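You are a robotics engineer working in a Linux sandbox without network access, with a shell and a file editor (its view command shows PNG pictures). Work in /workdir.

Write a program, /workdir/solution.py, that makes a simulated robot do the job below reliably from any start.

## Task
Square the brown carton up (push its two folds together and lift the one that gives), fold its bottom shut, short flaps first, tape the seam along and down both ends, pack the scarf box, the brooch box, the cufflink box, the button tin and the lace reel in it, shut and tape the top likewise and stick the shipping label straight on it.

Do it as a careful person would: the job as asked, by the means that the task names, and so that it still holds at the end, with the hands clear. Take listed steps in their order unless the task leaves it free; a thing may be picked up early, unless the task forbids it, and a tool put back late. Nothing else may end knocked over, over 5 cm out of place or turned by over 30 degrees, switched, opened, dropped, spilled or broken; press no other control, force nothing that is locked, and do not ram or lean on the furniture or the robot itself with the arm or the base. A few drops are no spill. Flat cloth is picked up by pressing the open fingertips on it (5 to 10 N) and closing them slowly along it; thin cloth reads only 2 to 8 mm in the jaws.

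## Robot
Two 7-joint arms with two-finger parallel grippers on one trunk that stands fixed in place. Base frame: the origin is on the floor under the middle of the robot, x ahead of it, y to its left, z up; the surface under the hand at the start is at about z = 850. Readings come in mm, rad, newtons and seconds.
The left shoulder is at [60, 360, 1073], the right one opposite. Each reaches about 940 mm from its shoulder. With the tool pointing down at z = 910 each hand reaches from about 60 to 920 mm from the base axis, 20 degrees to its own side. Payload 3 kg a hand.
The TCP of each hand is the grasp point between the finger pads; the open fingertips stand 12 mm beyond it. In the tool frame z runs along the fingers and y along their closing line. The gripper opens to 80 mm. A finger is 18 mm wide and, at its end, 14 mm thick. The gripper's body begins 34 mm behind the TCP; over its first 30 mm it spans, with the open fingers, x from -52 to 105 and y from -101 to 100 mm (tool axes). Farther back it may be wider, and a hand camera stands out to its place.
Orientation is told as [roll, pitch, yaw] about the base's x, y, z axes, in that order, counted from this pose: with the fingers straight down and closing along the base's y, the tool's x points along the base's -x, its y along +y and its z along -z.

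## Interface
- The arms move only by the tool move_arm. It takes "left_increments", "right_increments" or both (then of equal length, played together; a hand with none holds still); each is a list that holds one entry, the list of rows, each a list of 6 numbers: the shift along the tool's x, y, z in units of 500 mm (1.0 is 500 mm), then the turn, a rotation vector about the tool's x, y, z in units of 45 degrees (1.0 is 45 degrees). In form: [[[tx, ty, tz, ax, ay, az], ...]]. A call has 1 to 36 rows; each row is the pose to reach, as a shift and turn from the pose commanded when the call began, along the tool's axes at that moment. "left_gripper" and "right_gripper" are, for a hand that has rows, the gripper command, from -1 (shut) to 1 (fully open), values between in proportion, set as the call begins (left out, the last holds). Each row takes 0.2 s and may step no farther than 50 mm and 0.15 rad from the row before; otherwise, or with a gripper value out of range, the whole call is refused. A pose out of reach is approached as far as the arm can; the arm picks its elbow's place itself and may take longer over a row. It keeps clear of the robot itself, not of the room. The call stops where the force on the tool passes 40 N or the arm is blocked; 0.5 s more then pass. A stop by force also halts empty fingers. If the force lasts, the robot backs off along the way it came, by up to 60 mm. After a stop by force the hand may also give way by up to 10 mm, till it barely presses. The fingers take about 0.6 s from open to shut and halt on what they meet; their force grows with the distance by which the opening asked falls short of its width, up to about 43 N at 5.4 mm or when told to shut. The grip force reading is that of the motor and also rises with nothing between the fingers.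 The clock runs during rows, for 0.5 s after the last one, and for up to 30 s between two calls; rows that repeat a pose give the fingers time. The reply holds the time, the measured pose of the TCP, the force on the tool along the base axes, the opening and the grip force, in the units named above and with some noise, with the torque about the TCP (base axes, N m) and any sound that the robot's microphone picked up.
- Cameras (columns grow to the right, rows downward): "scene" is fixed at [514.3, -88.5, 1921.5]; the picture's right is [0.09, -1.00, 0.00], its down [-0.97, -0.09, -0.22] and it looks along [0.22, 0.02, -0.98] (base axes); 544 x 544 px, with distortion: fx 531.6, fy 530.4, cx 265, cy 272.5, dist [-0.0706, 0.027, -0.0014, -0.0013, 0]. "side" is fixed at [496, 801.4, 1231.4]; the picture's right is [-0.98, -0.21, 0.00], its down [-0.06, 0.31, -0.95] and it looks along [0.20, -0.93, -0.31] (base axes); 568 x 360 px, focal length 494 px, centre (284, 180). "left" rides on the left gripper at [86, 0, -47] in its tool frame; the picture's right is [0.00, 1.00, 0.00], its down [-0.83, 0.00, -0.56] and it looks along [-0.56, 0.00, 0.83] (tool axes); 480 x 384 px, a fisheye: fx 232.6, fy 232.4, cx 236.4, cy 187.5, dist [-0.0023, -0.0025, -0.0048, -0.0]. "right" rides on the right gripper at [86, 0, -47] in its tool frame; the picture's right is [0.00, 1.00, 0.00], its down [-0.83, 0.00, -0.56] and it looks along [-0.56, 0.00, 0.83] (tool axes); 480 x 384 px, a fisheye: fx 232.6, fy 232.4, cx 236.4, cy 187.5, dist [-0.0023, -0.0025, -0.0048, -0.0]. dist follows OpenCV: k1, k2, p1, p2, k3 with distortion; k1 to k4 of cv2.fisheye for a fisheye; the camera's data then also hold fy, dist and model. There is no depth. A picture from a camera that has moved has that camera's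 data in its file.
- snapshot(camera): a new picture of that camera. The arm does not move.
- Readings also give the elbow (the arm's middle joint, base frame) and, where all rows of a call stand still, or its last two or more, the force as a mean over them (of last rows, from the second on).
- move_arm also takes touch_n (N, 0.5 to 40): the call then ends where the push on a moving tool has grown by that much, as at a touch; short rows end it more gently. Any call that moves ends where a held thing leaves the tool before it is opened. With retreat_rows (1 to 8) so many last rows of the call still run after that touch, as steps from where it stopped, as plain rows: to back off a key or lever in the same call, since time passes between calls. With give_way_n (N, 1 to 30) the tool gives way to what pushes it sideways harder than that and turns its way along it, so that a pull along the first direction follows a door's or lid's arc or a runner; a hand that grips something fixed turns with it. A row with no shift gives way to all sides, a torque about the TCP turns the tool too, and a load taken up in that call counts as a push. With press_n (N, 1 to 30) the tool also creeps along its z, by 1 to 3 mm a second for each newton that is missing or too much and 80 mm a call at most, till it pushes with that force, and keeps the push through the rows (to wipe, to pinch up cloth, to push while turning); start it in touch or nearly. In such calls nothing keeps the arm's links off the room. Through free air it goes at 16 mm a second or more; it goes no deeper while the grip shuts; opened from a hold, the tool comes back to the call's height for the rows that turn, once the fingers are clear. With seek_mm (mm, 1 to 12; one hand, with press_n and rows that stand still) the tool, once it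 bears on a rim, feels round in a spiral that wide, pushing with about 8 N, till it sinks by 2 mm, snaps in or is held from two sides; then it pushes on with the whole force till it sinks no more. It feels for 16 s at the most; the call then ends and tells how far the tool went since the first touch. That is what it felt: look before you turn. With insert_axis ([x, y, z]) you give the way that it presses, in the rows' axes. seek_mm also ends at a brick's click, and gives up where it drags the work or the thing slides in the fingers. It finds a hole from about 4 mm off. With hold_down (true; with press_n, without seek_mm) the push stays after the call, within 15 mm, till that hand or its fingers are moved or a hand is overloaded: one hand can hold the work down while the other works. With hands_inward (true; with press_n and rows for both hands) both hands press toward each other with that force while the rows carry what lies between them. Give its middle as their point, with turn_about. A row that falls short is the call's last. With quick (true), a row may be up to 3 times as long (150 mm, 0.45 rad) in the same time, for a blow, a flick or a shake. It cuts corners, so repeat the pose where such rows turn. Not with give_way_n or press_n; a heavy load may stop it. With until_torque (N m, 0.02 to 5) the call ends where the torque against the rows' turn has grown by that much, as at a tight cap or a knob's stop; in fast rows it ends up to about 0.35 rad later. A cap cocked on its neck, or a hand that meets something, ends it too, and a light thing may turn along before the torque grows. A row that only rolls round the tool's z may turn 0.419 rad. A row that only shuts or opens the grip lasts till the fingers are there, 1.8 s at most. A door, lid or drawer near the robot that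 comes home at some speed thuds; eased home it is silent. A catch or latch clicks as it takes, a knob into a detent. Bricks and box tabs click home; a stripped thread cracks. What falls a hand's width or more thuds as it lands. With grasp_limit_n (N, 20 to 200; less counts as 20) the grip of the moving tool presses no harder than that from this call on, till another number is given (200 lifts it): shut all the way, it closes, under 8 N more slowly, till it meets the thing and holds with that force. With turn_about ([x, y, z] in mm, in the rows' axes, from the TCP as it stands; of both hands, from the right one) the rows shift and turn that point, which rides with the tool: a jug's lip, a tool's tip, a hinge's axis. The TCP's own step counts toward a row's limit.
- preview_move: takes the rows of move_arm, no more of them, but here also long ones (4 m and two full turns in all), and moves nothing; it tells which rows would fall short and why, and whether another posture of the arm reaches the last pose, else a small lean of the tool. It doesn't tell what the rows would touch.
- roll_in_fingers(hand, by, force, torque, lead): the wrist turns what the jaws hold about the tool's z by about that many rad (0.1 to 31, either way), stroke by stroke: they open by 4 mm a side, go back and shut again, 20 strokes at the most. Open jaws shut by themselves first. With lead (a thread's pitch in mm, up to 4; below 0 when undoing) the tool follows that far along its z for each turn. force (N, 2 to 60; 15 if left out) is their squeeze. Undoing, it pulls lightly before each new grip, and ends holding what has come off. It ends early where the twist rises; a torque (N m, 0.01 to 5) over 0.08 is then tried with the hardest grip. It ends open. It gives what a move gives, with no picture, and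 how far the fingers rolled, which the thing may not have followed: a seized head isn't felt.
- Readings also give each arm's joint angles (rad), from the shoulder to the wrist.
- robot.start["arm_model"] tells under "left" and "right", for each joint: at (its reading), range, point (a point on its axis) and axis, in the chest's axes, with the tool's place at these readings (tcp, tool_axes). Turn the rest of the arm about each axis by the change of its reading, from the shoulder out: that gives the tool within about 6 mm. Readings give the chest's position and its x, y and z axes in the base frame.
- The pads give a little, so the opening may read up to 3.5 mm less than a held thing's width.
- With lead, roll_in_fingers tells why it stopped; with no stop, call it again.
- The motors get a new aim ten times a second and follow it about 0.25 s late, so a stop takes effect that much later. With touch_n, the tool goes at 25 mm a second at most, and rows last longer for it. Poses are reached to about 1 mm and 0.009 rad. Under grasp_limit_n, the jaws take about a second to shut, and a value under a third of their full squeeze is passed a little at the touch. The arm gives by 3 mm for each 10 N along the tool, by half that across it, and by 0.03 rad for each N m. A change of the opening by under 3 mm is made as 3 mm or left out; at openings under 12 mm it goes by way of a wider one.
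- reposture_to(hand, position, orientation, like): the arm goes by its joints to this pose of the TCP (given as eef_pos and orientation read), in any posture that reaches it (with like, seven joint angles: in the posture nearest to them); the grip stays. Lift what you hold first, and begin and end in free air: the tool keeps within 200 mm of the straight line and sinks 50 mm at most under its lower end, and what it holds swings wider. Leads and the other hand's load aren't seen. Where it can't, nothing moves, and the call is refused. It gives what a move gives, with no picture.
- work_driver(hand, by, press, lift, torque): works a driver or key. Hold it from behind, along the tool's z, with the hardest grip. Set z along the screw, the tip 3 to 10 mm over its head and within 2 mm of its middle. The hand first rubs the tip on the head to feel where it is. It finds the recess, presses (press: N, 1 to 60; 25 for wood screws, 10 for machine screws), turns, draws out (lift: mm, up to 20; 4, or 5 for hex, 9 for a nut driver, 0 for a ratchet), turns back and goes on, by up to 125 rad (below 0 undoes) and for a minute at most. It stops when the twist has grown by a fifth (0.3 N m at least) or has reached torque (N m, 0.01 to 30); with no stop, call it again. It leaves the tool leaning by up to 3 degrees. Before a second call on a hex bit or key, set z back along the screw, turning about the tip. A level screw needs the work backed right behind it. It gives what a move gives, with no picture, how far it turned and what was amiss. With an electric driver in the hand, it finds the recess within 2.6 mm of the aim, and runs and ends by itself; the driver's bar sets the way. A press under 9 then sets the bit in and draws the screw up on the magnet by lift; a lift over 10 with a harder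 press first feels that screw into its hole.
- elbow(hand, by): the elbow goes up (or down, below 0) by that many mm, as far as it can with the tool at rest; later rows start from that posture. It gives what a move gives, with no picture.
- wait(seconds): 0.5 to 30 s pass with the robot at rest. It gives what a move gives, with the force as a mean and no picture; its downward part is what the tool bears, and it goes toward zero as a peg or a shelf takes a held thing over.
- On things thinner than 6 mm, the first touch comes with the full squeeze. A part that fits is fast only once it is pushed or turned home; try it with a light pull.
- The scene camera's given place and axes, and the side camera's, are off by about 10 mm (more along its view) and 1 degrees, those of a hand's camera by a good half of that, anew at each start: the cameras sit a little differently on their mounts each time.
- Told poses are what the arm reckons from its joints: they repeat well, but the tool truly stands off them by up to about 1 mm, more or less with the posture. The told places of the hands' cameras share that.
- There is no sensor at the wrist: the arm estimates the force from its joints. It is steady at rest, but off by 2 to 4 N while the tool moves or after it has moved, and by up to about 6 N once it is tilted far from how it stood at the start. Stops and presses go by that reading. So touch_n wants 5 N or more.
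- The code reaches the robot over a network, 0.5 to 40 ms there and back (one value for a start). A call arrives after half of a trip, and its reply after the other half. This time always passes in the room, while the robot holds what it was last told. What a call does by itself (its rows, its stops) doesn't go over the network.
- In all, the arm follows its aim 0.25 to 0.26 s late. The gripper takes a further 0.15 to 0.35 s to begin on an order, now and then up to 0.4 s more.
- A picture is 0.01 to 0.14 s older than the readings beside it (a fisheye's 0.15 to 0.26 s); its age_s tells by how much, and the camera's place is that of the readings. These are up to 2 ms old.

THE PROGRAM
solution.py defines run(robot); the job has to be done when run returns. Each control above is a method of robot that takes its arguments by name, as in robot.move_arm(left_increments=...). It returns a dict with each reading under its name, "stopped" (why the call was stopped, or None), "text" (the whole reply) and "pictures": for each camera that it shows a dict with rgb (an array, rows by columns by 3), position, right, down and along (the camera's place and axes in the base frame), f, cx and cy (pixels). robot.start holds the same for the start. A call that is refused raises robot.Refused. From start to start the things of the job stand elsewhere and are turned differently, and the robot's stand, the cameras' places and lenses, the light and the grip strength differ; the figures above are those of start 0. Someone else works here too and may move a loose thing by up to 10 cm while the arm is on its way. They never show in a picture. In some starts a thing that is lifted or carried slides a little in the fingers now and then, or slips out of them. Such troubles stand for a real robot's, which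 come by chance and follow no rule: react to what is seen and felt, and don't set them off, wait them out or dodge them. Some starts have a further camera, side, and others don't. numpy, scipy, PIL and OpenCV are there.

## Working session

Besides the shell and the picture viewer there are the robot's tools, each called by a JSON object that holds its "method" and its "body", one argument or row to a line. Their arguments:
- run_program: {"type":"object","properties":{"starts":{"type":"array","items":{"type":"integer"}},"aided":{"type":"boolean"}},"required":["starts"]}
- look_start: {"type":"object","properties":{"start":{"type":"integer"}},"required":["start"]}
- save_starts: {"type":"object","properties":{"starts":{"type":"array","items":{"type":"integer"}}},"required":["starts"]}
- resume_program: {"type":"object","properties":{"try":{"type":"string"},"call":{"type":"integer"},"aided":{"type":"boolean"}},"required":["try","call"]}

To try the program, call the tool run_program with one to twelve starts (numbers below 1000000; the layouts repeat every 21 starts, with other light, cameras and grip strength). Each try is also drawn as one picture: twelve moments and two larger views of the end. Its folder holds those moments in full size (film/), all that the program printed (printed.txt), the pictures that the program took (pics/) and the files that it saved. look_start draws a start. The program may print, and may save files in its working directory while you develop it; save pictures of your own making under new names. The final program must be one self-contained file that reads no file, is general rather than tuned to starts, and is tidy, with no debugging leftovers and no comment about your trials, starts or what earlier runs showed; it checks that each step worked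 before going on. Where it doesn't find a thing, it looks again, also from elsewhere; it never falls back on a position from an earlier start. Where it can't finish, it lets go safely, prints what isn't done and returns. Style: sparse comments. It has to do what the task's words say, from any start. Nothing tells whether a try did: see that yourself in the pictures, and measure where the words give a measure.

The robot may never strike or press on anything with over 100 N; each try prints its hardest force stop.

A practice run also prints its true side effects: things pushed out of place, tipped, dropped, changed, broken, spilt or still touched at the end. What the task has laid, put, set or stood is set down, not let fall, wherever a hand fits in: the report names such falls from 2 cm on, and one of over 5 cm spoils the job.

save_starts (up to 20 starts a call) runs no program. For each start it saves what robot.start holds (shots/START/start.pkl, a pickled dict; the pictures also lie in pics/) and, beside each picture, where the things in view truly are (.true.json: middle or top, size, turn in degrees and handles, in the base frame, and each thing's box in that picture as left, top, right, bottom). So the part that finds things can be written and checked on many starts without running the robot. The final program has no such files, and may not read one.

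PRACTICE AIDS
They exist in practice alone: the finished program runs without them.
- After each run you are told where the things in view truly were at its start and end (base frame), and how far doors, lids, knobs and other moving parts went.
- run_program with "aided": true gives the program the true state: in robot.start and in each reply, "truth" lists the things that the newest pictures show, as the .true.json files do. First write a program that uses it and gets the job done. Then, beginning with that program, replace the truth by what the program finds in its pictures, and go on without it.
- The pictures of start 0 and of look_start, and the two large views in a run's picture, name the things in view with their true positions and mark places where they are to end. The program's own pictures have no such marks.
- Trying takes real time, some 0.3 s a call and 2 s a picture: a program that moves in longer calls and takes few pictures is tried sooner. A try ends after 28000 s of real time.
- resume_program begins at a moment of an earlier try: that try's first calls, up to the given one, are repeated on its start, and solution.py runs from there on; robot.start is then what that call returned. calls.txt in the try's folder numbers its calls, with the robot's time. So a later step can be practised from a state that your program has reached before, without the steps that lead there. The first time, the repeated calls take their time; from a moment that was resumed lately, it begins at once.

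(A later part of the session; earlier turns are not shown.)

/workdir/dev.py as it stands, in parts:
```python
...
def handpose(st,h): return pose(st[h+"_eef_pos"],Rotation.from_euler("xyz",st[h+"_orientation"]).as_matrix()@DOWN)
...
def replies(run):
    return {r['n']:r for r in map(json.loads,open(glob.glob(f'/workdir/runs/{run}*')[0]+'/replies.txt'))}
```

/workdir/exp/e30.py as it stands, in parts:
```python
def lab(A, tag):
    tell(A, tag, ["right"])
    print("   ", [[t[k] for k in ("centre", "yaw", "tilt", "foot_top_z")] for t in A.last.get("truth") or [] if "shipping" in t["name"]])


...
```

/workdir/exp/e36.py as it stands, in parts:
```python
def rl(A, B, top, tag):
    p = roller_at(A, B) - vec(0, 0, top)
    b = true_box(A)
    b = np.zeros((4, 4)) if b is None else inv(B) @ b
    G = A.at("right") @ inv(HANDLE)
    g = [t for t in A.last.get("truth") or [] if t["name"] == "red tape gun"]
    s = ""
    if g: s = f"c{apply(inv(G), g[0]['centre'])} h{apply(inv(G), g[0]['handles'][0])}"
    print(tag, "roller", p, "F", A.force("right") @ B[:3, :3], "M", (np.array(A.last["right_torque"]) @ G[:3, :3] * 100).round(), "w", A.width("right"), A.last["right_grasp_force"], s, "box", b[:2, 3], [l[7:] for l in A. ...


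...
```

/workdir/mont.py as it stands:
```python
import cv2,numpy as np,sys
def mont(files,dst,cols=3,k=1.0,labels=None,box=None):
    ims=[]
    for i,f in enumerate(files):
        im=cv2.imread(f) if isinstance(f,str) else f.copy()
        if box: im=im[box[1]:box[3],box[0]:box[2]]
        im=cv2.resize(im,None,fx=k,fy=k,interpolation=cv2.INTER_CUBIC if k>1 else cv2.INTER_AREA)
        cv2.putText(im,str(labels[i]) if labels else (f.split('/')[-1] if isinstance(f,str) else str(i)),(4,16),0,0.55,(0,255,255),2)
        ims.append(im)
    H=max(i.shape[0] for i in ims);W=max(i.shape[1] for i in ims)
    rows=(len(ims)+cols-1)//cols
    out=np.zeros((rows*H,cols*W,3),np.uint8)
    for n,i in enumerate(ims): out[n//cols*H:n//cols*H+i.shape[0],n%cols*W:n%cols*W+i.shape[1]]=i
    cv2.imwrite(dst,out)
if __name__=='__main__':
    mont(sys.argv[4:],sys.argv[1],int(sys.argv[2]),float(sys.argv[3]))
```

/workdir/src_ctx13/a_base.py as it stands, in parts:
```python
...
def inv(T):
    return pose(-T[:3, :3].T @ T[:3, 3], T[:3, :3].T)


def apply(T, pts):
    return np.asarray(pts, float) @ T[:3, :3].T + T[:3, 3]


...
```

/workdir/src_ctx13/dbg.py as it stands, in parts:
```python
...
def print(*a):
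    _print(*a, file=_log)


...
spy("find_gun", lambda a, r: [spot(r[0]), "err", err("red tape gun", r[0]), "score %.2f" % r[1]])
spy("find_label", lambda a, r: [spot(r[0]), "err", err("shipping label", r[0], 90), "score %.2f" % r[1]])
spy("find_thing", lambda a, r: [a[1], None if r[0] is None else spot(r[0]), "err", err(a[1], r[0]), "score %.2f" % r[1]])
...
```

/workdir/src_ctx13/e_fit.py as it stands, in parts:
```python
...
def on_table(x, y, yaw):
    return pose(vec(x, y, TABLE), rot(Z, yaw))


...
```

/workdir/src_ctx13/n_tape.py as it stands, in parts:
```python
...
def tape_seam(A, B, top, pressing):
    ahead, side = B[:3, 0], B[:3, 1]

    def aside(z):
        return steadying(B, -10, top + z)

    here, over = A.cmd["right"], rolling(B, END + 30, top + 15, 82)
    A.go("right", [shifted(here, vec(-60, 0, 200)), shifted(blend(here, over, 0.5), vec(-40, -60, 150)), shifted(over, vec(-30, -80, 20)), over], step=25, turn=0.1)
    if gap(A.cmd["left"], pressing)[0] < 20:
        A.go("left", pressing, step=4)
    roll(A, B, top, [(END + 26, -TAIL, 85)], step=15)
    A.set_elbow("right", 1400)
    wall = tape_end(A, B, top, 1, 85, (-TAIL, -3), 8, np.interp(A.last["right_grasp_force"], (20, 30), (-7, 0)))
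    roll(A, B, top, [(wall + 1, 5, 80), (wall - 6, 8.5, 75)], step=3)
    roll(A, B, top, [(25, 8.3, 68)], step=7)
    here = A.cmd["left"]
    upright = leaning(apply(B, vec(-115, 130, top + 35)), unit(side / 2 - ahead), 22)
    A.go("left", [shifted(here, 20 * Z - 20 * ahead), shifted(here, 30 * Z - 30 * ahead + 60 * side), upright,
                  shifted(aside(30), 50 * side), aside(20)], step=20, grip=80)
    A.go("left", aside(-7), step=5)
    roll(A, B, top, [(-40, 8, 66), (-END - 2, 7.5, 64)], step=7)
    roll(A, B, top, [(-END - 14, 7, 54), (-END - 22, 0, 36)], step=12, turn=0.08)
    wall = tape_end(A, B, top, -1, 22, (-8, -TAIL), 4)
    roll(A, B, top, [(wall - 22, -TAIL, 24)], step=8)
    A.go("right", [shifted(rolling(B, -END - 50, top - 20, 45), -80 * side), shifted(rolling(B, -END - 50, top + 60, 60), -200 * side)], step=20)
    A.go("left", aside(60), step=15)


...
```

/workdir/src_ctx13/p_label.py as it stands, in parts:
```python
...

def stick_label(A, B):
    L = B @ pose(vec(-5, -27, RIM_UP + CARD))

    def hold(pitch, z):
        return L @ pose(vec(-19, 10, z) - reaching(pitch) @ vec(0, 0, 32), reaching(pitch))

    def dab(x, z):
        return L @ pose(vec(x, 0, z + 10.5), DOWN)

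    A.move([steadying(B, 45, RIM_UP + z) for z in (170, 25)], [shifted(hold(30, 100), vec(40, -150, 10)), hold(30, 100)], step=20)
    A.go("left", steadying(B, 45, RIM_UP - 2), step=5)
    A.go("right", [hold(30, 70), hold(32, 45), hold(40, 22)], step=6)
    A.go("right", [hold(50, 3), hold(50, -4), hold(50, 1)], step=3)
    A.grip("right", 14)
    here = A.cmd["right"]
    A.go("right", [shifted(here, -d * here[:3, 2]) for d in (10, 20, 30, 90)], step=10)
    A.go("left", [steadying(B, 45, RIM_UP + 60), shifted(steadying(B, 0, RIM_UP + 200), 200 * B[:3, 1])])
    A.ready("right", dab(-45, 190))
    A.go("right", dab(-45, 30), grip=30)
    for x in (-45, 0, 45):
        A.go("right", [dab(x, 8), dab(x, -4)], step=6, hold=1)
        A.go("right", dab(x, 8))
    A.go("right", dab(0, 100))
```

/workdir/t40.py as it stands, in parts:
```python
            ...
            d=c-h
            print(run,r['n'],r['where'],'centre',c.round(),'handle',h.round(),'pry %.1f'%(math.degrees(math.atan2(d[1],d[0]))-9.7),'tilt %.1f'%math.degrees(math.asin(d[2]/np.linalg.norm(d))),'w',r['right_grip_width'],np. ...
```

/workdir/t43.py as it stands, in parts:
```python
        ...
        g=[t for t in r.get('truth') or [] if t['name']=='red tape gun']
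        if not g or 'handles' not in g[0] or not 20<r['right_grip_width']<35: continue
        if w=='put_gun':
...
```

```bash
cd /workdir && cat > t44.py <<'E'
exec(open('dev.py').read())
import sys,os
for run in sys.argv[1:]:
  for d in sorted(glob.glob(f'runs/{run}*')):
    if not os.path.exists(d+'/replies.txt'): continue
    R=replies(os.path.basename(d))
    ns=[n for n in R if R[n]['where'].startswith('stick_label')]
    if not ns: continue
    print('###',d)
    for n in [ns[0]-2]+ns[1:6]:
        r=R[n]
        t=[t for t in r.get('truth') or [] if t['name']=='shipping label']
        if not t: print(n,'-',np.round(r['right_eef_pos']),np.round(r['right_force'])); continue
        t=t[0];H=handpose(r,'right')
        print(n,np.round(r['right_eef_pos']),np.round(r['right_force']),np.round(r['right_torque'],2),'label',t['centre'],'rel',(np.array(t['centre'])-H[:3,3]).round(),'tilt',t['tilt'],t['foot_top_z'],'w',r['right_grip_width'])
E
python3 t44.py 078 076 075 | cut -c1-230
```

```text
### runs/078_start38
378 [ 842. -320.  997.] [-0.  2. -0.] [-0.04 -0.24 -0.31] label [883.0, -329.0, 962.0] rel [ 42.  -9. -35.] tilt 42 [925.0, 999.0] w 0.4
381 [ 616.  -47. 1073.] [-1. -0.  1.] [ 0.13 -0.2   0.  ] label [654.0, -66.0, 1038.0] rel [ 38. -19. -35.] tilt 43 [1001.0, 1075.0] w 0.4
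382 [620. -48. 999.] [-1.  2.  0.] [ 0.05 -0.21 -0.06] label [665.0, -68.0, 978.0] rel [ 45. -20. -21.] tilt 23 [955.0, 1002.0] w 0.4
383 [623. -49. 982.] [-1.  1.  2.] [ 0.06 -0.23 -0.12] label [669.0, -69.0, 969.0] rel [ 46. -20. -13.] tilt 0 [955.0, 984.0] w 0.4
384 [623. -49. 982.] [-2.  1.  2.] [ 0.11 -0.21 -0.06] label [666.0, -68.0, 967.0] rel [ 43. -19. -15.] tilt 2 [955.0, 980.0] w 14.4
385 [ 566.  -38. 1051.] [-0.  1. -1.] [-0.01 -0.21 -0.21] label [662.0, -68.0, 955.0] rel [ 96. -30. -96.] tilt 0 [955.0, 956.0] w 14.4
### runs/078_start41
397 [ 818. -422.  997.] [0. 1. 0.] [ 0.1   0.1  -0.35] label [859.0, -432.0, 962.0] rel [ 42. -10. -35.] tilt 42 [925.0, 999.0] w 0.3
400 [ 613.  -45. 1073.] [1. 1. 2.] [ 0.37  0.09 -0.42] label [651.0, -63.0, 1038.0] rel [ 38. -18. -35.] tilt 43 [1001.0, 1075.0] w 0.3
401 [ 616.  -46. 1000.] [0. 1. 2.] [ 0.2   0.16 -0.27] label [662.0, -65.0, 978.0] rel [ 46. -19. -22.] tilt 23 [955.0, 1002.0] w 0.3
402 [617. -48. 987.] [0. 1. 1.] [ 0.14  0.14 -0.18] label [664.0, -67.0, 972.0] rel [ 47. -19. -15.] tilt 7 [955.0, 988.0] w 0.3
403 [617. -49. 984.] [0. 1. 2.] [ 0.13  0.13 -0.19] label [664.0, -68.0, 970.0] rel [ 47. -19. -14.] tilt 2 [955.0, 985.0] w 0.3
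404 [617. -49. 982.] [1. 0. 5.] [-0.06  0.   -0.22] label [664.0, -68.0, 969.0] rel [ 47. -19. -13.] tilt 0 [955.0, 984.0] w 0.3
### runs/078_start42
393 [ 791. -416.  998.] [ 2.  1. -2.] [-0.07  0.13  0.21] label [835.0, -423.0, 962.0] rel [ 44.  -7. -36.] tilt 41 [925.0, 999.0] w 0.5
396 [ 619.  -72. 1074.] [ 1.  1. -1.] [-0.16  0.09  0.19] label [660.0, -88.0, 1038.0] rel [ 41. -16. -36.] tilt 43 [1002.0, 1074.0] w 0.5
397 [ 622.  -72. 1001.] [ 2.  2. -1.] [-0.11  0.17  0.02] label [670.0, -90.0, 978.0] rel [ 48. -18. -23.] tilt 23 [955.0, 1001.0] w 0.5
398 [626. -73. 984.] [-0.  2.  1.] [-0.29 -0.26 -0.02] label [673.0, -91.0, 969.0] rel [ 47. -18. -15.] tilt 0 [955.0, 984.0] w 0.2
399 [626. -73. 983.] [-1.  2. -2.] [-0.31 -0.14  0.  ] label [671.0, -90.0, 967.0] rel [ 46. -17. -16.] tilt 0 [955.0, 979.0] w 14.3
400 [612. -72. 998.] [ 0.  2. -1.] [-0.2  -0.01  0.08] label [667.0, -90.0, 955.0] rel [ 55. -18. -43.] tilt 0 [955.0, 956.0] w 14.3
### runs/078_start43
393 [ 803. -425.  998.] [ 2. -0.  3.] [-0.33  0.55 -0.03] label [850.0, -430.0, 961.0] rel [ 47.  -5. -37.] tilt 40 [925.0, 997.0] w 0.4
396 [ 620.  -63. 1072.] [-0.  1.  0.] [-0.25  0.22  0.02] label [663.0, -80.0, 1035.0] rel [ 43. -17. -38.] tilt 43 [999.0, 1072.0] w 0.4
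397 [ 623.  -64. 1000.] [ 1. -1.  1.] [-0.25  0.3  -0.05] label [674.0, -82.0, 977.0] rel [ 51. -18. -23.] tilt 21 [955.0, 999.0] w 0.4
398 [626. -64. 985.] [-2. -4. 10.] [-0.2   0.4   0.06] label [676.0, -83.0, 969.0] rel [ 50. -19. -16.] tilt 0 [955.0, 984.0] w 0.4
399 [627. -64. 985.] [ 1. -1.  2.] [-0.06  0.4   0.15] label [674.0, -82.0, 967.0] rel [ 47. -18. -18.] tilt 1 [955.0, 979.0] w 14.4
400 [ 569.  -54. 1051.] [-0.  0.  2.] [-0.19  0.45  0.06] label [670.0, -82.0, 956.0] rel [101. -28. -95.] tilt 0 [955.0, 956.0] w 14.4
### runs/078_start44
384 [ 918. -311.  998.] [-1. -0. -1.] [-0.01  0.09 -0.03] label [956.0, -319.0, 963.0] rel [ 38.  -8. -34.] tilt 43 [925.0, 1001.0] w 0.4
387 [ 635.  -46. 1071.] [-1. -1.  0.] [-0.04  0.05 -0.01] label [672.0, -62.0, 1038.0] rel [ 37. -16. -33.] tilt 43 [1001.0, 1074.0] w 0.4
388 [638. -47. 998.] [-2. -1. -1.] [0.04 0.08 0.02] label [683.0, -64.0, 978.0] rel [ 45. -17. -20.] tilt 23 [955.0, 1002.0] w 0.4
389 [642. -48. 980.] [-1. -0.  1.] [-0.08  0.19  0.06] label [687.0, -64.0, 970.0] rel [ 45. -16. -10.] tilt 0 [955.0, 984.0] w 0.4
390 [642. -48. 981.] [ 1. -1.  1.] [0.08 0.14 0.05] label [686.0, -65.0, 968.0] rel [ 44. -17. -13.] tilt 13 [955.0, 981.0] w 14.4
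391 [ 586.  -38. 1049.] [-2.  2.  0.] [-0.11 -0.01 -0.25] label [608.0, -50.0, 1002.0] rel [ 22. -12. -47.] tilt 57 [955.0, 1050.0] w 14.4
### runs/078_start46
390 [ 812. -367.  998.] [ 2.  0. -1.] [ 0.18 -0.18  0.04] label [854.0, -377.0, 962.0] rel [ 42. -10. -36.] tilt 42 [925.0, 1000.0] w 0.3
393 [ 617.  -49. 1072.] [ 3.  0. -1.] [ 0.12 -0.44 -0.04] label [656.0, -66.0, 1037.0] rel [ 39. -17. -35.] tilt 43 [1001.0, 1074.0] w 0.3
394 [620. -50. 999.] [ 3.  1. -0.] [ 0.12 -0.22  0.03] label [667.0, -68.0, 978.0] rel [ 47. -18. -21.] tilt 23 [955.0, 1001.0] w 0.3
395 [624. -50. 982.] [3. 0. 2.] [-0.02 -0.17  0.07] label [670.0, -69.0, 969.0] rel [ 46. -19. -14.] tilt 0 [955.0, 984.0] w 0.3
396 [624. -50. 982.] [ 2. -0. -0.] [ 0.03 -0.07  0.1 ] label [668.0, -68.0, 967.0] rel [ 44. -18. -15.] tilt 0 [955.0, 979.0] w 14.3
397 [ 567.  -41. 1051.] [ 0.  1. -2.] [ 0.08 -0.42 -0.06] label [664.0, -68.0, 955.0] rel [ 97. -27. -96.] tilt 0 [955.0, 956.0] w 14.3
### runs/078_start47
375 [ 799. -359.  998.] [-0.  1. -1.] [-0.04  0.11  0.01] label [839.0, -372.0, 963.0] rel [ 40. -13. -36.] tilt 43 [925.0, 1001.0] w 0.3
378 [ 614.  -50. 1072.] [-1.  0.  0.] [0.   0.14 0.26] label [652.0, -66.0, 1038.0] rel [ 38. -16. -34.] tilt 42 [1002.0, 1074.0] w 0.3
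379 [618. -50. 999.] [-0.  1. -0.] [-0.15  0.16  0.09] label [664.0, -68.0, 978.0] rel [ 46. -18. -21.] tilt 24 [955.0, 1002.0] w 0.3
380 [621. -50. 982.] [-3.  1.  1.] [-0.2   0.05  0.02] label [667.0, -68.0, 970.0] rel [ 46. -18. -12.] tilt 1 [955.0, 985.0] w 0.3
381 [621. -50. 982.] [-2.  0.  0.] [-0.12 -0.09  0.03] label [664.0, -68.0, 968.0] rel [ 43. -18. -14.] tilt 3 [955.0, 981.0] w 14.3
382 [ 564.  -41. 1051.] [0. 1. 0.] [-0.14  0.24  0.  ] label [660.0, -67.0, 955.0] rel [ 96. -26. -96.] tilt 0 [955.0, 956.0] w 14.3
### runs/078_start52
375 [ 777. -315.  999.] [ 0. -0. -2.] [-0.01  0.09 -0.04] label [815.0, -323.0, 964.0] rel [ 38.  -8. -35.] tilt 44 [925.0, 1002.0] w 0.4
378 [ 616.  -49. 1074.] [ 0. -0. -2.] [ 0.05  0.22 -0.01] label [654.0, -66.0, 1040.0] rel [ 38. -17. -34.] tilt 42 [1004.0, 1076.0] w 0.4
379 [ 620.  -49. 1000.] [ 2.  0. -0.] [-0.03  0.46  0.09] label [664.0, -67.0, 979.0] rel [ 44. -18. -21.] tilt 24 [955.0, 1003.0] w 0.4
380 [623. -50. 983.] [ 1. -2. -1.] [0.07 0.27 0.09] label [668.0, -68.0, 971.0] rel [ 45. -18. -12.] tilt 3 [955.0, 987.0] w 0.4
381 [624. -49. 983.] [ 2.  0. -1.] [-0.06  0.35 -0.08] label [664.0, -68.0, 969.0] rel [ 40. -19. -14.] tilt 16 [955.0, 984.0] w 14.4
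382 [ 567.  -40. 1052.] [-1. -0. -1.] [-0.16  0.31 -0.06] label [662.0, -67.0, 956.0] rel [ 95. -27. -96.] tilt 0 [955.0, 956.0] w 14.4
### runs/078_start56
382 [ 815. -421.  997.] [0. 3. 4.] [-0.29  0.22 -0.38] label [857.0, -432.0, 962.0] rel [ 42. -11. -35.] tilt 42 [925.0, 1000.0] w 0.4
385 [ 612.  -50. 1073.] [-1.  3.  3.] [-0.26  0.04 -0.42] label [652.0, -68.0, 1039.0] rel [ 40. -18. -34.] tilt 43 [1002.0, 1075.0] w 0.4
386 [ 615.  -51. 1000.] [-0.  4.  4.] [-0.29  0.05 -0.57] label [662.0, -70.0, 979.0] rel [ 47. -19. -21.] tilt 24 [955.0, 1002.0] w 0.4
387 [619. -51. 982.] [-1.  3.  4.] [-0.2  -0.02  0.  ] label [666.0, -69.0, 970.0] rel [ 47. -18. -12.] tilt 0 [955.0, 985.0] w 0.4
388 [619. -52. 982.] [-2.  2.  3.] [-0.21  0.05 -0.26] label [663.0, -69.0, 969.0] rel [ 44. -17. -13.] tilt 13 [955.0, 983.0] w 14.3
389 [ 562.  -42. 1051.] [0. 3. 2.] [ 0.01  0.17 -0.32] label [660.0, -69.0, 955.0] rel [ 98. -27. -96.] tilt 0 [955.0, 956.0] w 14.3
### runs/076_start36
380 [ 829. -250.  997.] [2. 1. 0.] [ 0.27  0.03 -0.29] label [872.0, -266.0, 961.0] rel [ 43. -16. -36.] tilt 40 [925.0, 997.0] w 0.3
383 [ 613.  -52. 1073.] [3. 2. 0.] [ 0.26  0.11 -0.31] label [654.0, -68.0, 1036.0] rel [ 41. -16. -37.] tilt 44 [999.0, 1073.0] w 0.3
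384 [ 616.  -53. 1000.] [0. 2. 2.] [ 0.22  0.11 -0.31] label [665.0, -70.0, 977.0] rel [ 50. -17. -23.] tilt 22 [955.0, 999.0] w 0.3
385 [619. -53. 985.] [-2. -0.  8.] [ 0.04  0.04 -0.33] label [667.0, -71.0, 970.0] rel [ 48. -18. -15.] tilt 0 [955.0, 984.0] w 0.3
386 [619. -53. 985.] [1. 2. 2.] [ 0.12  0.12 -0.25] label [665.0, -70.0, 967.0] rel [ 46. -17. -18.] tilt 2 [955.0, 980.0] w 14.4
387 [ 562.  -45. 1051.] [2. 1. 1.] [ 0.15  0.08 -0.34] label [661.0, -70.0, 955.0] rel [ 99. -25. -96.] tilt 0 [955.0, 956.0] w 14.4
### runs/076_start39
388 [ 838. -306.  999.] [ 1. -2.  1.] [0.26 0.13 0.05] label [881.0, -320.0, 962.0] rel [ 43. -14. -37.] tilt 42 [925.0, 999.0] w 0.4
391 [ 615.  -45. 1073.] [-0.  0.  1.] [ 0.1  -0.05  0.02] label [657.0, -63.0, 1037.0] rel [ 42. -18. -36.] tilt 42 [1001.0, 1073.0] w 0.4
392 [619. -46. 999.] [0. 1. 2.] [ 0.09 -0.04 -0.01] label [668.0, -65.0, 977.0] rel [ 49. -19. -22.] tilt 22 [955.0, 999.0] w 0.4
393 [623. -46. 984.] [-2.  0.  5.] [-0.1  -0.18  0.02] label [671.0, -65.0, 969.0] rel [ 48. -19. -15.] tilt 0 [955.0, 984.0] w 0.4
394 [623. -46. 984.] [-1.  1. -0.] [-0.11 -0.09 -0.06] label [668.0, -65.0, 967.0] rel [ 45. -19. -17.] tilt 2 [955.0, 980.0] w 14.4
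395 [ 565.  -36. 1050.] [-1.  0.  0.] [ 0.13 -0.16  0.01] label [664.0, -64.0, 955.0] rel [ 99. -28. -95.] tilt 0 [955.0, 956.0] w 14.4
### runs/076_start40
418 [ 785. -263.  998.] [-1. -2. -2.] [ 0.24 -0.09  0.  ] label [830.0, -272.0, 961.0] rel [ 45.  -9. -37.] tilt 40 [925.0, 997.0] w 0.4
421 [ 620.  -48. 1073.] [-2. -0. -4.] [ 0.2  -0.37  0.04] label [662.0, -65.0, 1036.0] rel [ 42. -17. -37.] tilt 43 [1000.0, 1072.0] w 0.4
422 [ 623.  -49. 1000.] [-3. -0. -4.] [ 0.04 -0.52  0.1 ] label [672.0, -67.0, 977.0] rel [ 49. -18. -23.] tilt 22 [955.0, 999.0] w 0.4
423 [627. -49. 985.] [-2.  1.  3.] [-0.01 -0.25 -0.03] label [676.0, -67.0, 970.0] rel [ 49. -18. -15.] tilt 0 [955.0, 984.0] w 0.4
424 [627. -49. 985.] [-0. -0. -2.] [ 0.08 -0.07  0.16] label [673.0, -67.0, 967.0] rel [ 46. -18. -18.] tilt 2 [955.0, 980.0] w 14.4
425 [ 570.  -40. 1051.] [-1. -1. -1.] [ 0.36 -0.04  0.02] label [669.0, -66.0, 955.0] rel [ 99. -26. -96.] tilt 0 [955.0, 956.0] w 14.4
### runs/075_start30
400 [ 836. -309.  997.] [2. 0. 0.] [ 0.08  0.13 -0.08] label [881.0, -323.0, 961.0] rel [ 45. -14. -36.] tilt 40 [925.0, 997.0] w 0.4
403 [ 618.  -46. 1072.] [ 1. -0. -1.] [ 0.05 -0.08 -0.15] label [661.0, -62.0, 1035.0] rel [ 43. -16. -37.] tilt 42 [999.0, 1072.0] w 0.4
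404 [622. -47. 999.] [ 2. -1. -1.] [ 0.09 -0.08  0.1 ] label [672.0, -64.0, 976.0] rel [ 50. -17. -23.] tilt 21 [955.0, 998.0] w 0.4
405 [625. -47. 985.] [-1. -3.  8.] [ 0.   -0.23  0.04] label [675.0, -64.0, 969.0] rel [ 50. -17. -16.] tilt 0 [955.0, 984.0] w 0.4
406 [625. -48. 985.] [ 1. -0.  0.] [ 0.01 -0.05  0.05] label [672.0, -64.0, 967.0] rel [ 47. -16. -18.] tilt 2 [955.0, 980.0] w 14.3
407 [ 568.  -39. 1050.] [-0. -1. -1.] [ 0.15 -0.2   0.13] label [668.0, -63.0, 956.0] rel [100. -24. -94.] tilt 0 [955.0, 956.0] w 14.3
### runs/075_start32
386 [ 837. -305.  997.] [-1. -3.  1.] [ 0.26 -0.04  0.45] label [882.0, -316.0, 960.0] rel [ 45. -11. -37.] tilt 39 [925.0, 996.0] w 0.3
389 [ 617.  -47. 1072.] [-1. -2.  1.] [ 0.27 -0.04  0.41] label [659.0, -65.0, 1035.0] rel [ 42. -18. -37.] tilt 43 [998.0, 1072.0] w 0.3
390 [621. -47. 999.] [-1. -1.  3.] [0.27 0.19 0.27] label [670.0, -66.0, 977.0] rel [ 49. -19. -22.] tilt 21 [955.0, 998.0] w 0.3
391 [624. -48. 985.] [-4. -2. 10.] [ 0.26 -0.19  0.29] label [673.0, -67.0, 969.0] rel [ 49. -20. -16.] tilt 0 [955.0, 984.0] w 0.3
392 [624. -48. 985.] [-2. -3.  1.] [ 0.39 -0.02  0.43] label [670.0, -66.0, 967.0] rel [ 46. -18. -18.] tilt 1 [955.0, 979.0] w 14.3
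393 [ 568.  -38. 1052.] [-1. -2.  1.] [ 0.26 -0.02  0.21] label [666.0, -66.0, 955.0] rel [ 98. -28. -97.] tilt 0 [955.0, 956.0] w 14.3
### runs/075_start33
393 [ 878. -368.  997.] [ 0. -3. -2.] [ 0.38 -0.09  0.25] label [914.0, -379.0, 963.0] rel [ 36. -11. -34.] tilt 44 [925.0, 1002.0] w 0.3
396 [ 636.  -47. 1072.] [-0. -4. -2.] [ 0.42 -0.32  0.37] label [671.0, -64.0, 1039.0] rel [ 35. -17. -33.] tilt 43 [1002.0, 1075.0] w 0.3
397 [640. -46. 999.] [ 0. -3. -1.] [ 0.36 -0.24  0.39] label [682.0, -66.0, 979.0] rel [ 42. -20. -20.] tilt 24 [955.0, 1003.0] w 0.3
398 [644. -48. 981.] [-1. -4. -2.] [ 0.58 -0.36  0.46] label [687.0, -67.0, 971.0] rel [ 43. -19. -10.] tilt 3 [955.0, 987.0] w 0.3
399 [644. -48. 982.] [-1. -4. -2.] [ 0.52 -0.25  0.37] label [684.0, -67.0, 969.0] rel [ 40. -19. -13.] tilt 5 [955.0, 983.0] w 14.4
400 [ 587.  -38. 1050.] [ 0. -3. -1.] [ 0.45 -0.14  0.19] label [680.0, -66.0, 955.0] rel [ 93. -28. -95.] tilt 0 [955.0, 956.0] w 14.4
### runs/075_start34
392 [ 830. -308.  998.] [ 0. -0.  2.] [0.01 0.36 0.03] label [875.0, -322.0, 962.0] rel [ 45. -14. -36.] tilt 41 [925.0, 998.0] w 0.3
395 [ 621.  -46. 1074.] [ 2. -1.  2.] [ 0.3   0.43 -0.02] label [663.0, -64.0, 1037.0] rel [ 42. -18. -37.] tilt 43 [1001.0, 1073.0] w 0.3
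396 [ 624.  -47. 1001.] [ 1. -0.  2.] [0.17 0.55 0.02] label [674.0, -65.0, 977.0] rel [ 50. -18. -24.] tilt 22 [955.0, 1000.0] w 0.3
397 [628. -47. 985.] [1. 1. 7.] [ 0.14  0.23 -0.22] label [677.0, -65.0, 969.0] rel [ 49. -18. -16.] tilt 0 [955.0, 984.0] w 0.3
398 [628. -47. 985.] [ 0. -0.  2.] [ 0.22  0.33 -0.2 ] label [675.0, -65.0, 967.0] rel [ 47. -18. -18.] tilt 2 [955.0, 980.0] w 14.3
399 [ 570.  -40. 1052.] [ 2. -2.  2.] [0.17 0.41 0.01] label [671.0, -64.0, 955.0] rel [100. -24. -97.] tilt 0 [955.0, 956.0] w 14.3
```

```bash
cd /workdir && cat q.py; for s in 41 42 43 56 44 52; do echo "## $s"; python3 q.py 078_start$s right 'take_label|stick_label' 2>/dev/null | head -14 | cut -c1-150; done
```

```text
import sys,json,re,glob,numpy as np
np.set_printoptions(precision=2,suppress=True,linewidth=200)
d=glob.glob(f'runs/{sys.argv[1]}*')[0]; h=sys.argv[2]
for l in open(d+'/replies.txt'):
    r=json.loads(l)
    if re.search(sys.argv[3],r['where']) and (len(sys.argv)<5 or int(sys.argv[4])<=r['n']<=int(sys.argv[5])): print(r['n'],r['where'],np.round(r[h+'_eef_pos']).astype(int),np.array(r[h+'_joint angles']),np.round(r[h+'_elbow']).astype(int))
## 41
390 take_label:1292 [ 610 -122 1162] [ 0.41  0.06 -0.02  1.78  0.06  1.21 -0.59] [ 153 -321 1384]
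391 take_label:1292 [ 707 -420 1158] [-0.97  0.09  0.71  2.18 -1.01 -0.23 -0.75] [ 155 -404 1382]
392 take_label:1295 [ 767 -421 1058] [-0.25  0.36  0.1   2.12 -0.3  -0.39 -1.4 ] [ 245 -399 1339]
394 take_label:1296 [ 807 -422  948] [-0.24  0.62  0.1   1.91 -0.33 -0.26 -1.4 ] [ 306 -410 1282]
395 take_label:1297 [ 838 -422  937] [-0.23  0.71  0.11  1.77 -0.33 -0.21 -1.4 ] [ 324 -413 1258]
396 take_label:1299 [ 838 -422  947] [-0.24  0.7   0.12  1.77 -0.33 -0.21 -1.4 ] [ 321 -413 1262]
397 take_label:1301 [ 818 -422  997] [-0.3   0.55  0.18  1.88 -0.36 -0.15 -1.39] [ 289 -416 1299]
398 take_label:1303 [ 777 -423 1088] [-0.32  0.34  0.17  2.07 -0.37 -0.31 -1.35] [ 237 -404 1344]
399 stick_label:1319 [ 613  -46 1074] [ 1.49  0.62 -0.82  1.71  2.25 -0.57 -2.96] [ 139 -135 1297]
400 stick_label:1320 [ 613  -45 1073] [ 1.49  0.62 -0.82  1.72  2.25 -0.57 -2.96] [ 139 -136 1297]
401 stick_label:1321 [ 616  -46 1000] [ 1.26  0.65 -0.59  1.65  2.38 -0.57 -3.09] [ 179 -141 1284]
402 stick_label:1322 [617 -48 987] [ 1.23  0.69 -0.7   1.53  2.86 -0.58 -3.57] [ 193 -141 1275]
403 stick_label:1322 [617 -49 984] [ 1.21  0.68 -0.67  1.53  2.86 -0.57 -3.58] [ 196 -145 1277]
404 stick_label:1322 [617 -49 982] [ 1.2   0.68 -0.66  1.53  2.86 -0.57 -3.59] [ 197 -145 1277]
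## 42
378 take_label:1292 [ 615 -148 1159] [ 0.35  0.05 -0.01  1.8   0.06  1.21 -0.64] [ 152 -327 1385]
379 take_label:1292 [ 714 -416 1157] [-1.16  0.15  0.92  2.14 -1.08 -0.21 -0.75] [ 159 -422 1378]
380 take_label:1295 [ 774 -413 1058] [-0.32  0.39  0.17  2.09 -0.36 -0.38 -1.39] [ 250 -407 1335]
382 take_label:1296 [ 816 -412  948] [-0.28  0.65  0.16  1.87 -0.38 -0.24 -1.4 ] [ 310 -418 1276]
383 take_label:1297 [ 846 -411  938] [-0.27  0.74  0.17  1.73 -0.38 -0.19 -1.4 ] [ 327 -419 1251]
384 take_label:1299 [ 848 -410  948] [-0.26  0.73  0.16  1.73 -0.38 -0.2  -1.4 ] [ 326 -417 1254]
385 take_label:1301 [ 826 -412  998] [-0.34  0.58  0.24  1.84 -0.41 -0.13 -1.39] [ 293 -422 1293]
386 take_label:1305 [ 826 -411  998] [-0.34  0.58  0.24  1.84 -0.41 -0.13 -1.39] [ 293 -422 1293]
387 take_label:1306 [ 806 -413  948] [-0.26  0.62  0.13  1.91 -0.39 -0.27 -1.37] [ 305 -415 1282]
388 take_label:1295 [ 776 -414 1058] [-0.31  0.39  0.16  2.07 -0.41 -0.37 -1.34] [ 250 -408 1334]
390 take_label:1296 [ 780 -416  949] [-0.34  0.57  0.2   2.02 -0.36 -0.3  -1.46] [ 291 -424 1294]
391 take_label:1297 [ 810 -415  938] [-0.31  0.66  0.2   1.89 -0.35 -0.26 -1.46] [ 310 -424 1272]
392 take_label:1299 [ 811 -414  943] [-0.32  0.65  0.2   1.89 -0.36 -0.26 -1.46] [ 308 -424 1275]
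393 take_label:1301 [ 791 -416  998] [-0.42  0.51  0.3   1.98 -0.4  -0.19 -1.43] [ 273 -429 1311]
## 43
386 take_label:1292 [ 616 -138 1160] [ 0.37  0.06 -0.    1.79  0.06  1.2  -0.61] [ 154 -324 1384]
387 take_label:1292 [ 692 -435 1158] [-1.19  0.19  0.87  1.97 -1.86 -0.3  -0.04] [ 160 -439 1374]
388 take_label:1295 [ 752 -429 1057] [-1.24  0.73  1.14  1.87 -2.15  0.1  -0.13] [ 209 -559 1285]
390 take_label:1296 [ 794 -426  947] [-0.96  0.89  0.87  1.73 -1.84  0.14 -0.46] [ 272 -551 1232]
391 take_label:1297 [ 823 -423  938] [-0.88  0.96  0.84  1.62 -1.75  0.15 -0.57] [ 292 -545 1209]
392 take_label:1299 [ 824 -424  949] [-0.89  0.94  0.85  1.62 -1.74  0.15 -0.57] [ 290 -544 1214]
393 take_label:1301 [ 803 -425  998] [-0.99  0.82  0.93  1.75 -1.56  0.17 -0.7 ] [ 261 -545 1252]
394 take_label:1303 [ 764 -429 1088] [-1.17  0.64  1.06  1.84 -1.91  0.04 -0.28] [ 212 -536 1303]
395 stick_label:1319 [ 620  -63 1072] [-0.72  0.32  1.38  2.17 -1.76  0.88  0.41] [ 198 -373 1369]
396 stick_label:1320 [ 620  -63 1072] [-0.72  0.32  1.38  2.17 -1.76  0.87  0.41] [ 198 -373 1369]
397 stick_label:1321 [ 623  -64 1000] [-0.59  0.53  1.25  2.14 -1.75  0.92  0.35] [ 254 -396 1334]
398 stick_label:1322 [626 -64 985] [-0.59  0.6   1.25  2.09 -1.59  0.9   0.18] [ 269 -407 1319]
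399 stick_label:1323 [627 -64 985] [-0.59  0.6   1.25  2.09 -1.59  0.9   0.18] [ 269 -407 1320]
400 stick_label:1325 [ 569  -54 1051] [-0.88  0.43  1.59  2.21 -1.36  0.9   0.12] [ 206 -407 1361]
## 56
375 take_label:1292 [ 609 -125 1159] [ 0.43  0.05 -0.04  1.81  0.06  1.19 -0.58] [ 150 -322 1385]
376 take_label:1292 [ 704 -420 1158] [-0.82  0.13  0.56  1.91 -2.09 -0.21  0.34] [ 167 -410 1377]
377 take_label:1295 [ 764 -421 1057] [-0.93  0.51  0.82  1.79 -2.34  0.06  0.37] [ 230 -487 1321]
379 take_label:1296 [ 805 -420  947] [-0.59  0.72  0.44  1.64 -1.85 -0.01 -0.1 ] [ 299 -478 1263]
380 take_label:1297 [ 834 -420  937] [-0.54  0.8   0.41  1.55 -1.66  0.   -0.3 ] [ 316 -476 1239]
381 take_label:1299 [ 836 -420  946] [-0.55  0.79  0.41  1.55 -1.64 -0.   -0.32] [ 314 -476 1242]
382 take_label:1301 [ 815 -421  997] [-0.63  0.64  0.5   1.71 -1.42  0.02 -0.52] [ 283 -475 1282]
383 take_label:1303 [ 775 -421 1087] [-0.81  0.46  0.66  1.74 -2.14 -0.04  0.23] [ 234 -468 1328]
384 stick_label:1319 [ 612  -50 1072] [-0.45  0.17  1.1   2.16 -1.66  0.78  0.44] [ 173 -333 1378]
385 stick_label:1320 [ 612  -50 1073] [-0.45  0.17  1.1   2.16 -1.66  0.77  0.44] [ 173 -333 1378]
386 stick_label:1321 [ 615  -51 1000] [-0.39  0.37  1.04  2.14 -1.65  0.8   0.39] [ 229 -353 1352]
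387 stick_label:1322 [619 -51 982] [-0.43  0.46  1.07  2.09 -1.48  0.78  0.2 ] [ 251 -369 1338]
388 stick_label:1323 [619 -52 982] [-0.44  0.46  1.07  2.09 -1.48  0.78  0.2 ] [ 250 -369 1338]
389 stick_label:1325 [ 562  -42 1051] [-0.75  0.09  1.39  2.23 -1.07  0.64  0.03] [ 147 -330 1386]
## 44
377 take_label:1292 [ 620 -122 1160] [ 0.2   0.09  0.19  1.75  0.04  1.22 -0.58] [ 164 -323 1380]
378 take_label:1292 [ 802 -310 1158] [-1.12  1.08  1.59  1.8  -1.96  0.74 -0.5 ] [ 256 -574 1223]
379 take_label:1295 [ 864 -310 1057] [-0.92  1.24  1.41  1.59 -2.16  0.66 -0.45] [ 309 -551 1163]
381 take_label:1296 [ 908 -311  947] [-0.73  1.42  1.31  1.31 -2.    0.67 -0.68] [ 349 -510 1101]
382 take_label:1297 [ 937 -311  937] [-0.61  1.48  1.3   1.11 -1.95  0.64 -0.79] [ 365 -477 1081]
383 take_label:1299 [ 939 -311  946] [-0.61  1.47  1.31  1.11 -1.95  0.63 -0.79] [ 365 -477 1084]
384 take_label:1301 [ 918 -311  998] [-0.71  1.37  1.35  1.27 -1.91  0.71 -0.76] [ 350 -502 1119]
385 take_label:1303 [ 877 -311 1087] [-0.88  1.23  1.43  1.52 -2.07  0.66 -0.54] [ 315 -541 1168]
386 stick_label:1319 [ 635  -46 1071] [-0.7   0.88  1.58  2.13 -2.05  1.34  0.26] [ 299 -452 1276]
387 stick_label:1320 [ 635  -46 1071] [-0.7   0.88  1.58  2.13 -2.05  1.34  0.26] [ 298 -453 1276]
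388 stick_label:1321 [638 -47 998] [-0.64  0.98  1.48  2.1  -2.    1.3   0.24] [ 323 -454 1242]
389 stick_label:1322 [642 -48 980] [-0.62  1.04  1.47  2.02 -1.85  1.28  0.12] [ 332 -455 1226]
390 stick_label:1323 [642 -48 981] [-0.63  1.04  1.47  2.03 -1.85  1.27  0.12] [ 332 -457 1226]
391 stick_label:1325 [ 586  -38 1049] [-0.72  0.97  1.68  2.13 -1.71  1.38  0.13] [ 306 -467 1259]
## 52
368 take_label:1292 [ 614 -123 1160] [ 0.27  0.07  0.12  1.77  0.05  1.21 -0.58] [ 157 -322 1382]
369 take_label:1292 [ 663 -321 1157] [ 0.03 -0.04 -0.12  2.04 -2.25 -0.15  0.61] [ 131 -368 1392]
370 take_label:1295 [ 724 -317 1058] [-0.36  0.26  0.38  1.88 -2.75  0.03  1.08] [ 215 -385 1359]
372 take_label:1296 [ 767 -315  949] [-0.21  0.56  0.19  1.7  -2.33 -0.03  0.61] [ 295 -395 1297]
373 take_label:1297 [ 796 -313  938] [-0.12  0.65  0.08  1.57 -2.21 -0.08  0.52] [ 317 -384 1274]
374 take_label:1299 [ 797 -313  946] [-0.1   0.64  0.05  1.57 -2.18 -0.09  0.51] [ 315 -381 1276]
375 take_label:1301 [ 777 -315  999] [ 0.11  0.52 -0.23  1.66 -2.03 -0.21  0.46] [ 287 -354 1308]
376 take_label:1303 [ 736 -317 1089] [-0.45  0.27  0.44  1.83 -2.48 -0.03  0.78] [ 215 -395 1358]
377 stick_label:1319 [ 616  -48 1074] [ 0.03  0.1   0.58  2.15 -1.61  0.68  0.44] [ 160 -312 1380]
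378 stick_label:1320 [ 616  -49 1074] [ 0.03  0.1   0.58  2.15 -1.61  0.68  0.44] [ 160 -312 1380]
379 stick_label:1321 [ 620  -49 1000] [ 0.02  0.25  0.56  2.12 -1.55  0.63  0.39] [ 205 -313 1362]
380 stick_label:1322 [623 -50 983] [-0.02  0.3   0.58  2.09 -1.3   0.59  0.15] [ 220 -317 1354]
381 stick_label:1323 [624 -49 983] [-0.02  0.3   0.59  2.08 -1.3   0.59  0.14] [ 221 -318 1354]
382 stick_label:1325 [ 567  -40 1052] [-0.04  0.03  0.66  2.23 -1.    0.59 -0.02] [ 137 -312 1387]
```

```bash
cd /workdir && cat > t45.py <<'E'
exec(open('dev.py').read())
import os
R=replies('078_start42')
for n in range(380,396):
    if n not in R: continue
    r=R[n]; t=[t for t in r.get('truth') or [] if t['name']=='shipping label']
    print(n,r['where'],np.round(r['right_eef_pos']),r['right_grip_width'],r['right_grasp_force'],[(x['centre'],x['tilt'],x['foot_top_z']) for x in t])
# widths of empty and label
E=[];Lb=[]
for d in sorted(glob.glob('runs/07[4-8]*')):
    if not os.path.exists(d+'/replies.txt'): continue
    R=replies(os.path.basename(d)); e=[];l=[]
    for n,r in R.items():
        w=r['right_grip_width']
        if w<1.5:
            (l if 'label' in r['where'] else e).append(w)
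    print(d,'empty n=%d mean %.2f sd %.2f'%(len(e),np.mean(e or [9]),np.std(e or [9])),'label',l)
E
python3 t45.py
```

```text
380 take_label:1295 [ 774. -413. 1058.] 79.6 0.1 [([895.0, -419.0, 925.0], 0, [924.0, 926.0])]
382 take_label:1296 [ 816. -412.  948.] 43.7 0.1 [([895.0, -419.0, 925.0], 0, [924.0, 926.0])]
383 take_label:1297 [ 846. -411.  938.] 43.7 0.1 [([895.0, -419.0, 925.0], 0, [924.0, 926.0])]
384 take_label:1299 [ 848. -410.  948.] 0.7 44.1 [([908.0, -419.0, 935.0], 0, [925.0, 945.0])]
385 take_label:1301 [ 826. -412.  998.] 0.0 44.2 [([878.0, -421.0, 959.0], 38, [925.0, 994.0])]
386 take_label:1305 [ 826. -411.  998.] 43.9 0.1 [([869.0, -421.0, 951.0], 27, [925.0, 977.0])]
387 take_label:1306 [ 806. -413.  948.] 43.9 0.1 [([862.0, -422.0, 920.0], 7, [913.0, 927.0])]
388 take_label:1295 [ 776. -414. 1058.] 79.8 0.1 [([862.0, -422.0, 920.0], 7, [913.0, 927.0])]
390 take_label:1296 [ 780. -416.  949.] 43.9 0.0 [([862.0, -422.0, 920.0], 7, [913.0, 927.0])]
391 take_label:1297 [ 810. -415.  938.] 43.9 0.1 [([861.0, -422.0, 921.0], 7, [914.0, 927.0])]
392 take_label:1299 [ 811. -414.  943.] 0.5 44.6 [([863.0, -421.0, 932.0], 13, [919.0, 944.0])]
393 take_label:1301 [ 791. -416.  998.] 0.5 44.2 [([835.0, -423.0, 962.0], 41, [925.0, 999.0])]
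394 take_label:1303 [ 751. -418. 1088.] 0.5 44.1 [([794.0, -425.0, 1052.0], 43, [1016.0, 1089.0])]
395 stick_label:1319 [ 619.  -72. 1074.] 0.5 44.1 [([659.0, -89.0, 1037.0], 44, [1000.0, 1074.0])]
runs/074_start22 empty n=92 mean 0.00 sd 0.00 label []
runs/074_start23 empty n=92 mean 0.00 sd 0.00 label []
runs/074_start25 empty n=4 mean 0.03 sd 0.04 label []
runs/074_start26 empty n=8 mean 0.00 sd 0.00 label []
runs/074_start28 empty n=96 mean 0.02 sd 0.08 label [0.6, 0.4, 0.4, 0.4]
runs/074_start29 empty n=96 mean 0.02 sd 0.08 label [1.2, 0.4, 0.4, 0.4]
runs/075_start30 empty n=94 mean 0.00 sd 0.00 label [0.4, 0.4, 0.4, 0.4, 0.4, 0.4]
runs/075_start31 empty n=40 mean 0.00 sd 0.00 label []
runs/075_start32 empty n=94 mean 0.00 sd 0.00 label [0.3, 0.3, 0.3, 0.3, 0.3, 0.3]
runs/075_start33 empty n=94 mean 0.00 sd 0.00 label [0.6, 0.3, 0.3, 0.3, 0.3, 0.3, 0.3]
runs/075_start34 empty n=94 mean 0.00 sd 0.00 label [0.6, 0.3, 0.3, 0.3, 0.3, 0.3, 0.3]
runs/075_start35 empty n=58 mean 0.00 sd 0.00 label []
runs/076_start36 empty n=94 mean 0.00 sd 0.00 label [0.3, 0.3, 0.3, 0.3, 0.3, 0.3]
runs/076_start38 empty n=58 mean 0.00 sd 0.00 label []
runs/076_start39 empty n=94 mean 0.00 sd 0.00 label [0.4, 0.4, 0.4, 0.4, 0.4, 0.4]
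runs/076_start40 empty n=94 mean 0.00 sd 0.00 label [0.8, 0.4, 0.4, 0.4, 0.4, 0.4, 0.4]
runs/076_start41 empty n=62 mean 0.00 sd 0.00 label []
runs/076_start42 empty n=97 mean 0.01 sd 0.03 label [1.2]
runs/076_start52 empty n=63 mean 0.00 sd 0.00 label []
runs/076_start56 empty n=94 mean 0.00 sd 0.00 label []
runs/077_start38 empty n=0 mean 9.00 sd 0.00 label []
runs/078_start38 empty n=94 mean 0.00 sd 0.00 label [0.4, 0.4, 0.4, 0.4, 0.4, 0.4, 0.4]
runs/078_start41 empty n=94 mean 0.00 sd 0.00 label [0.3, 0.3, 0.3, 0.3, 0.3, 0.3, 0.3, 0.3, 0.3, 0.3, 0.3, 0.3]
runs/078_start42 empty n=94 mean 0.00 sd 0.00 label [0.7, 0.0, 0.5, 0.5, 0.5, 0.5, 0.5, 0.5, 0.2]
runs/078_start43 empty n=95 mean 0.00 sd 0.00 label [0.4, 0.4, 0.4, 0.4, 0.4, 0.4, 0.4]
runs/078_start44 empty n=94 mean 0.00 sd 0.00 label [0.4, 0.4, 0.4, 0.4, 0.4, 0.4, 0.4]
runs/078_start45 empty n=58 mean 0.00 sd 0.00 label []
runs/078_start46 empty n=94 mean 0.00 sd 0.00 label [0.3, 0.3, 0.3, 0.3, 0.3, 0.3, 0.3]
runs/078_start47 empty n=94 mean 0.00 sd 0.00 label [0.3, 0.3, 0.3, 0.3, 0.3, 0.3, 0.3]
runs/078_start52 empty n=94 mean 0.00 sd 0.00 label [0.4, 0.4, 0.4, 0.4, 0.4, 0.4, 0.4]
runs/078_start56 empty n=94 mean 0.00 sd 0.00 label [0.4, 0.4, 0.4, 0.4, 0.4, 0.4, 0.4]
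```

```bash
cd /workdir && cat > t45.py <<'E'
exec(open('dev.py').read())
import os
for d in sorted(glob.glob('runs/07[5-8]*')):
    if not os.path.exists(d+'/replies.txt'): continue
    R=replies(os.path.basename(d))
    ns=[n for n,r in R.items() if r['where'].startswith('take_label')]
    lab=lambda n:[t for t in R[n].get('truth') or [] if t['name']=='shipping label']
    for n in ns:
        if R[n]['right_grip_width']<2 and R[n-1]['right_grip_width']>40 and lab(n-2):
            t=lab(n-2)[0];L=on_table(*t['centre'][:2],t['yaw']+90); L[2,3]=925
            a=apply(inv(L),R[n-1]['right_eef_pos']);b=apply(inv(L),R[n]['right_eef_pos'])
            H=handpose(R[n-1],'right');pitch=-math.degrees(math.asin(H[2,2]))
            t1=lab(n-1)[0];t2=lab(n)[0];t3=lab(n+1)[0]
            print(d[5:],'tcp',a.round(1),'pitch %.1f'%pitch,'-> ',b.round(1),'w',R[n]['right_grip_width'],'| before',t1['foot_top_z'],'| after dx %.0f'%(t2['centre'][0]-t['centre'][0]),t2['tilt'],t2['foot_top_z'],'| lifted rel',(np.array(t3['centre'])-R[n+1]['right_eef_pos']).round(),'F',np.round(R[n]['right_force']))
E
python3 t45.py
```

```text
075_start30 tcp [-46.9   9.   12.6] pitch 39.7 ->  [-47.1   9.5  20.6] w 1.8 | before [924.0, 926.0] | after dx 7 0 [925.0, 945.0] | lifted rel [ 45. -14. -36.] F [-2. -0. 12.]
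075_start33 tcp [-46.5  10.4  12.1] pitch 39.4 ->  [-43.7  10.7  19.2] w 0.6 | before [924.0, 926.0] | after dx -5 41 [925.0, 973.0] | lifted rel [ 36. -11. -34.] F [ 6. -3.  9.]
075_start34 tcp [-47.5   9.9  13.8] pitch 39.9 ->  [-46.1  11.9  23. ] w 0.6 | before [924.0, 926.0] | after dx -1 41 [925.0, 973.0] | lifted rel [ 45. -14. -36.] F [ 2. -0. 17.]
076_start39 tcp [-46.4  11.2  13.4] pitch 39.6 ->  [-46.6  11.2  20.6] w 1.7 | before [924.0, 926.0] | after dx 8 0 [925.0, 945.0] | lifted rel [ 43. -14. -37.] F [-2. -1. 11.]
076_start40 tcp [-47.2  10.6  12.9] pitch 40.1 ->  [-44.   10.   22.1] w 0.8 | before [924.0, 926.0] | after dx 2 38 [925.0, 970.0] | lifted rel [ 45.  -9. -37.] F [-1. -3. 10.]Traceback (most recent call last):
  File "/workdir/t45.py", line 13, in <module>
    t1=lab(n-1)[0];t2=lab(n)[0];t3=lab(n+1)[0]
                                   ~~~^^^^^
  File "/workdir/t45.py", line 7, in <lambda>
    lab=lambda n:[t for t in R[n].get('truth') or [] if t['name']=='shipping label']
                             ~^^^
KeyError: 382
```

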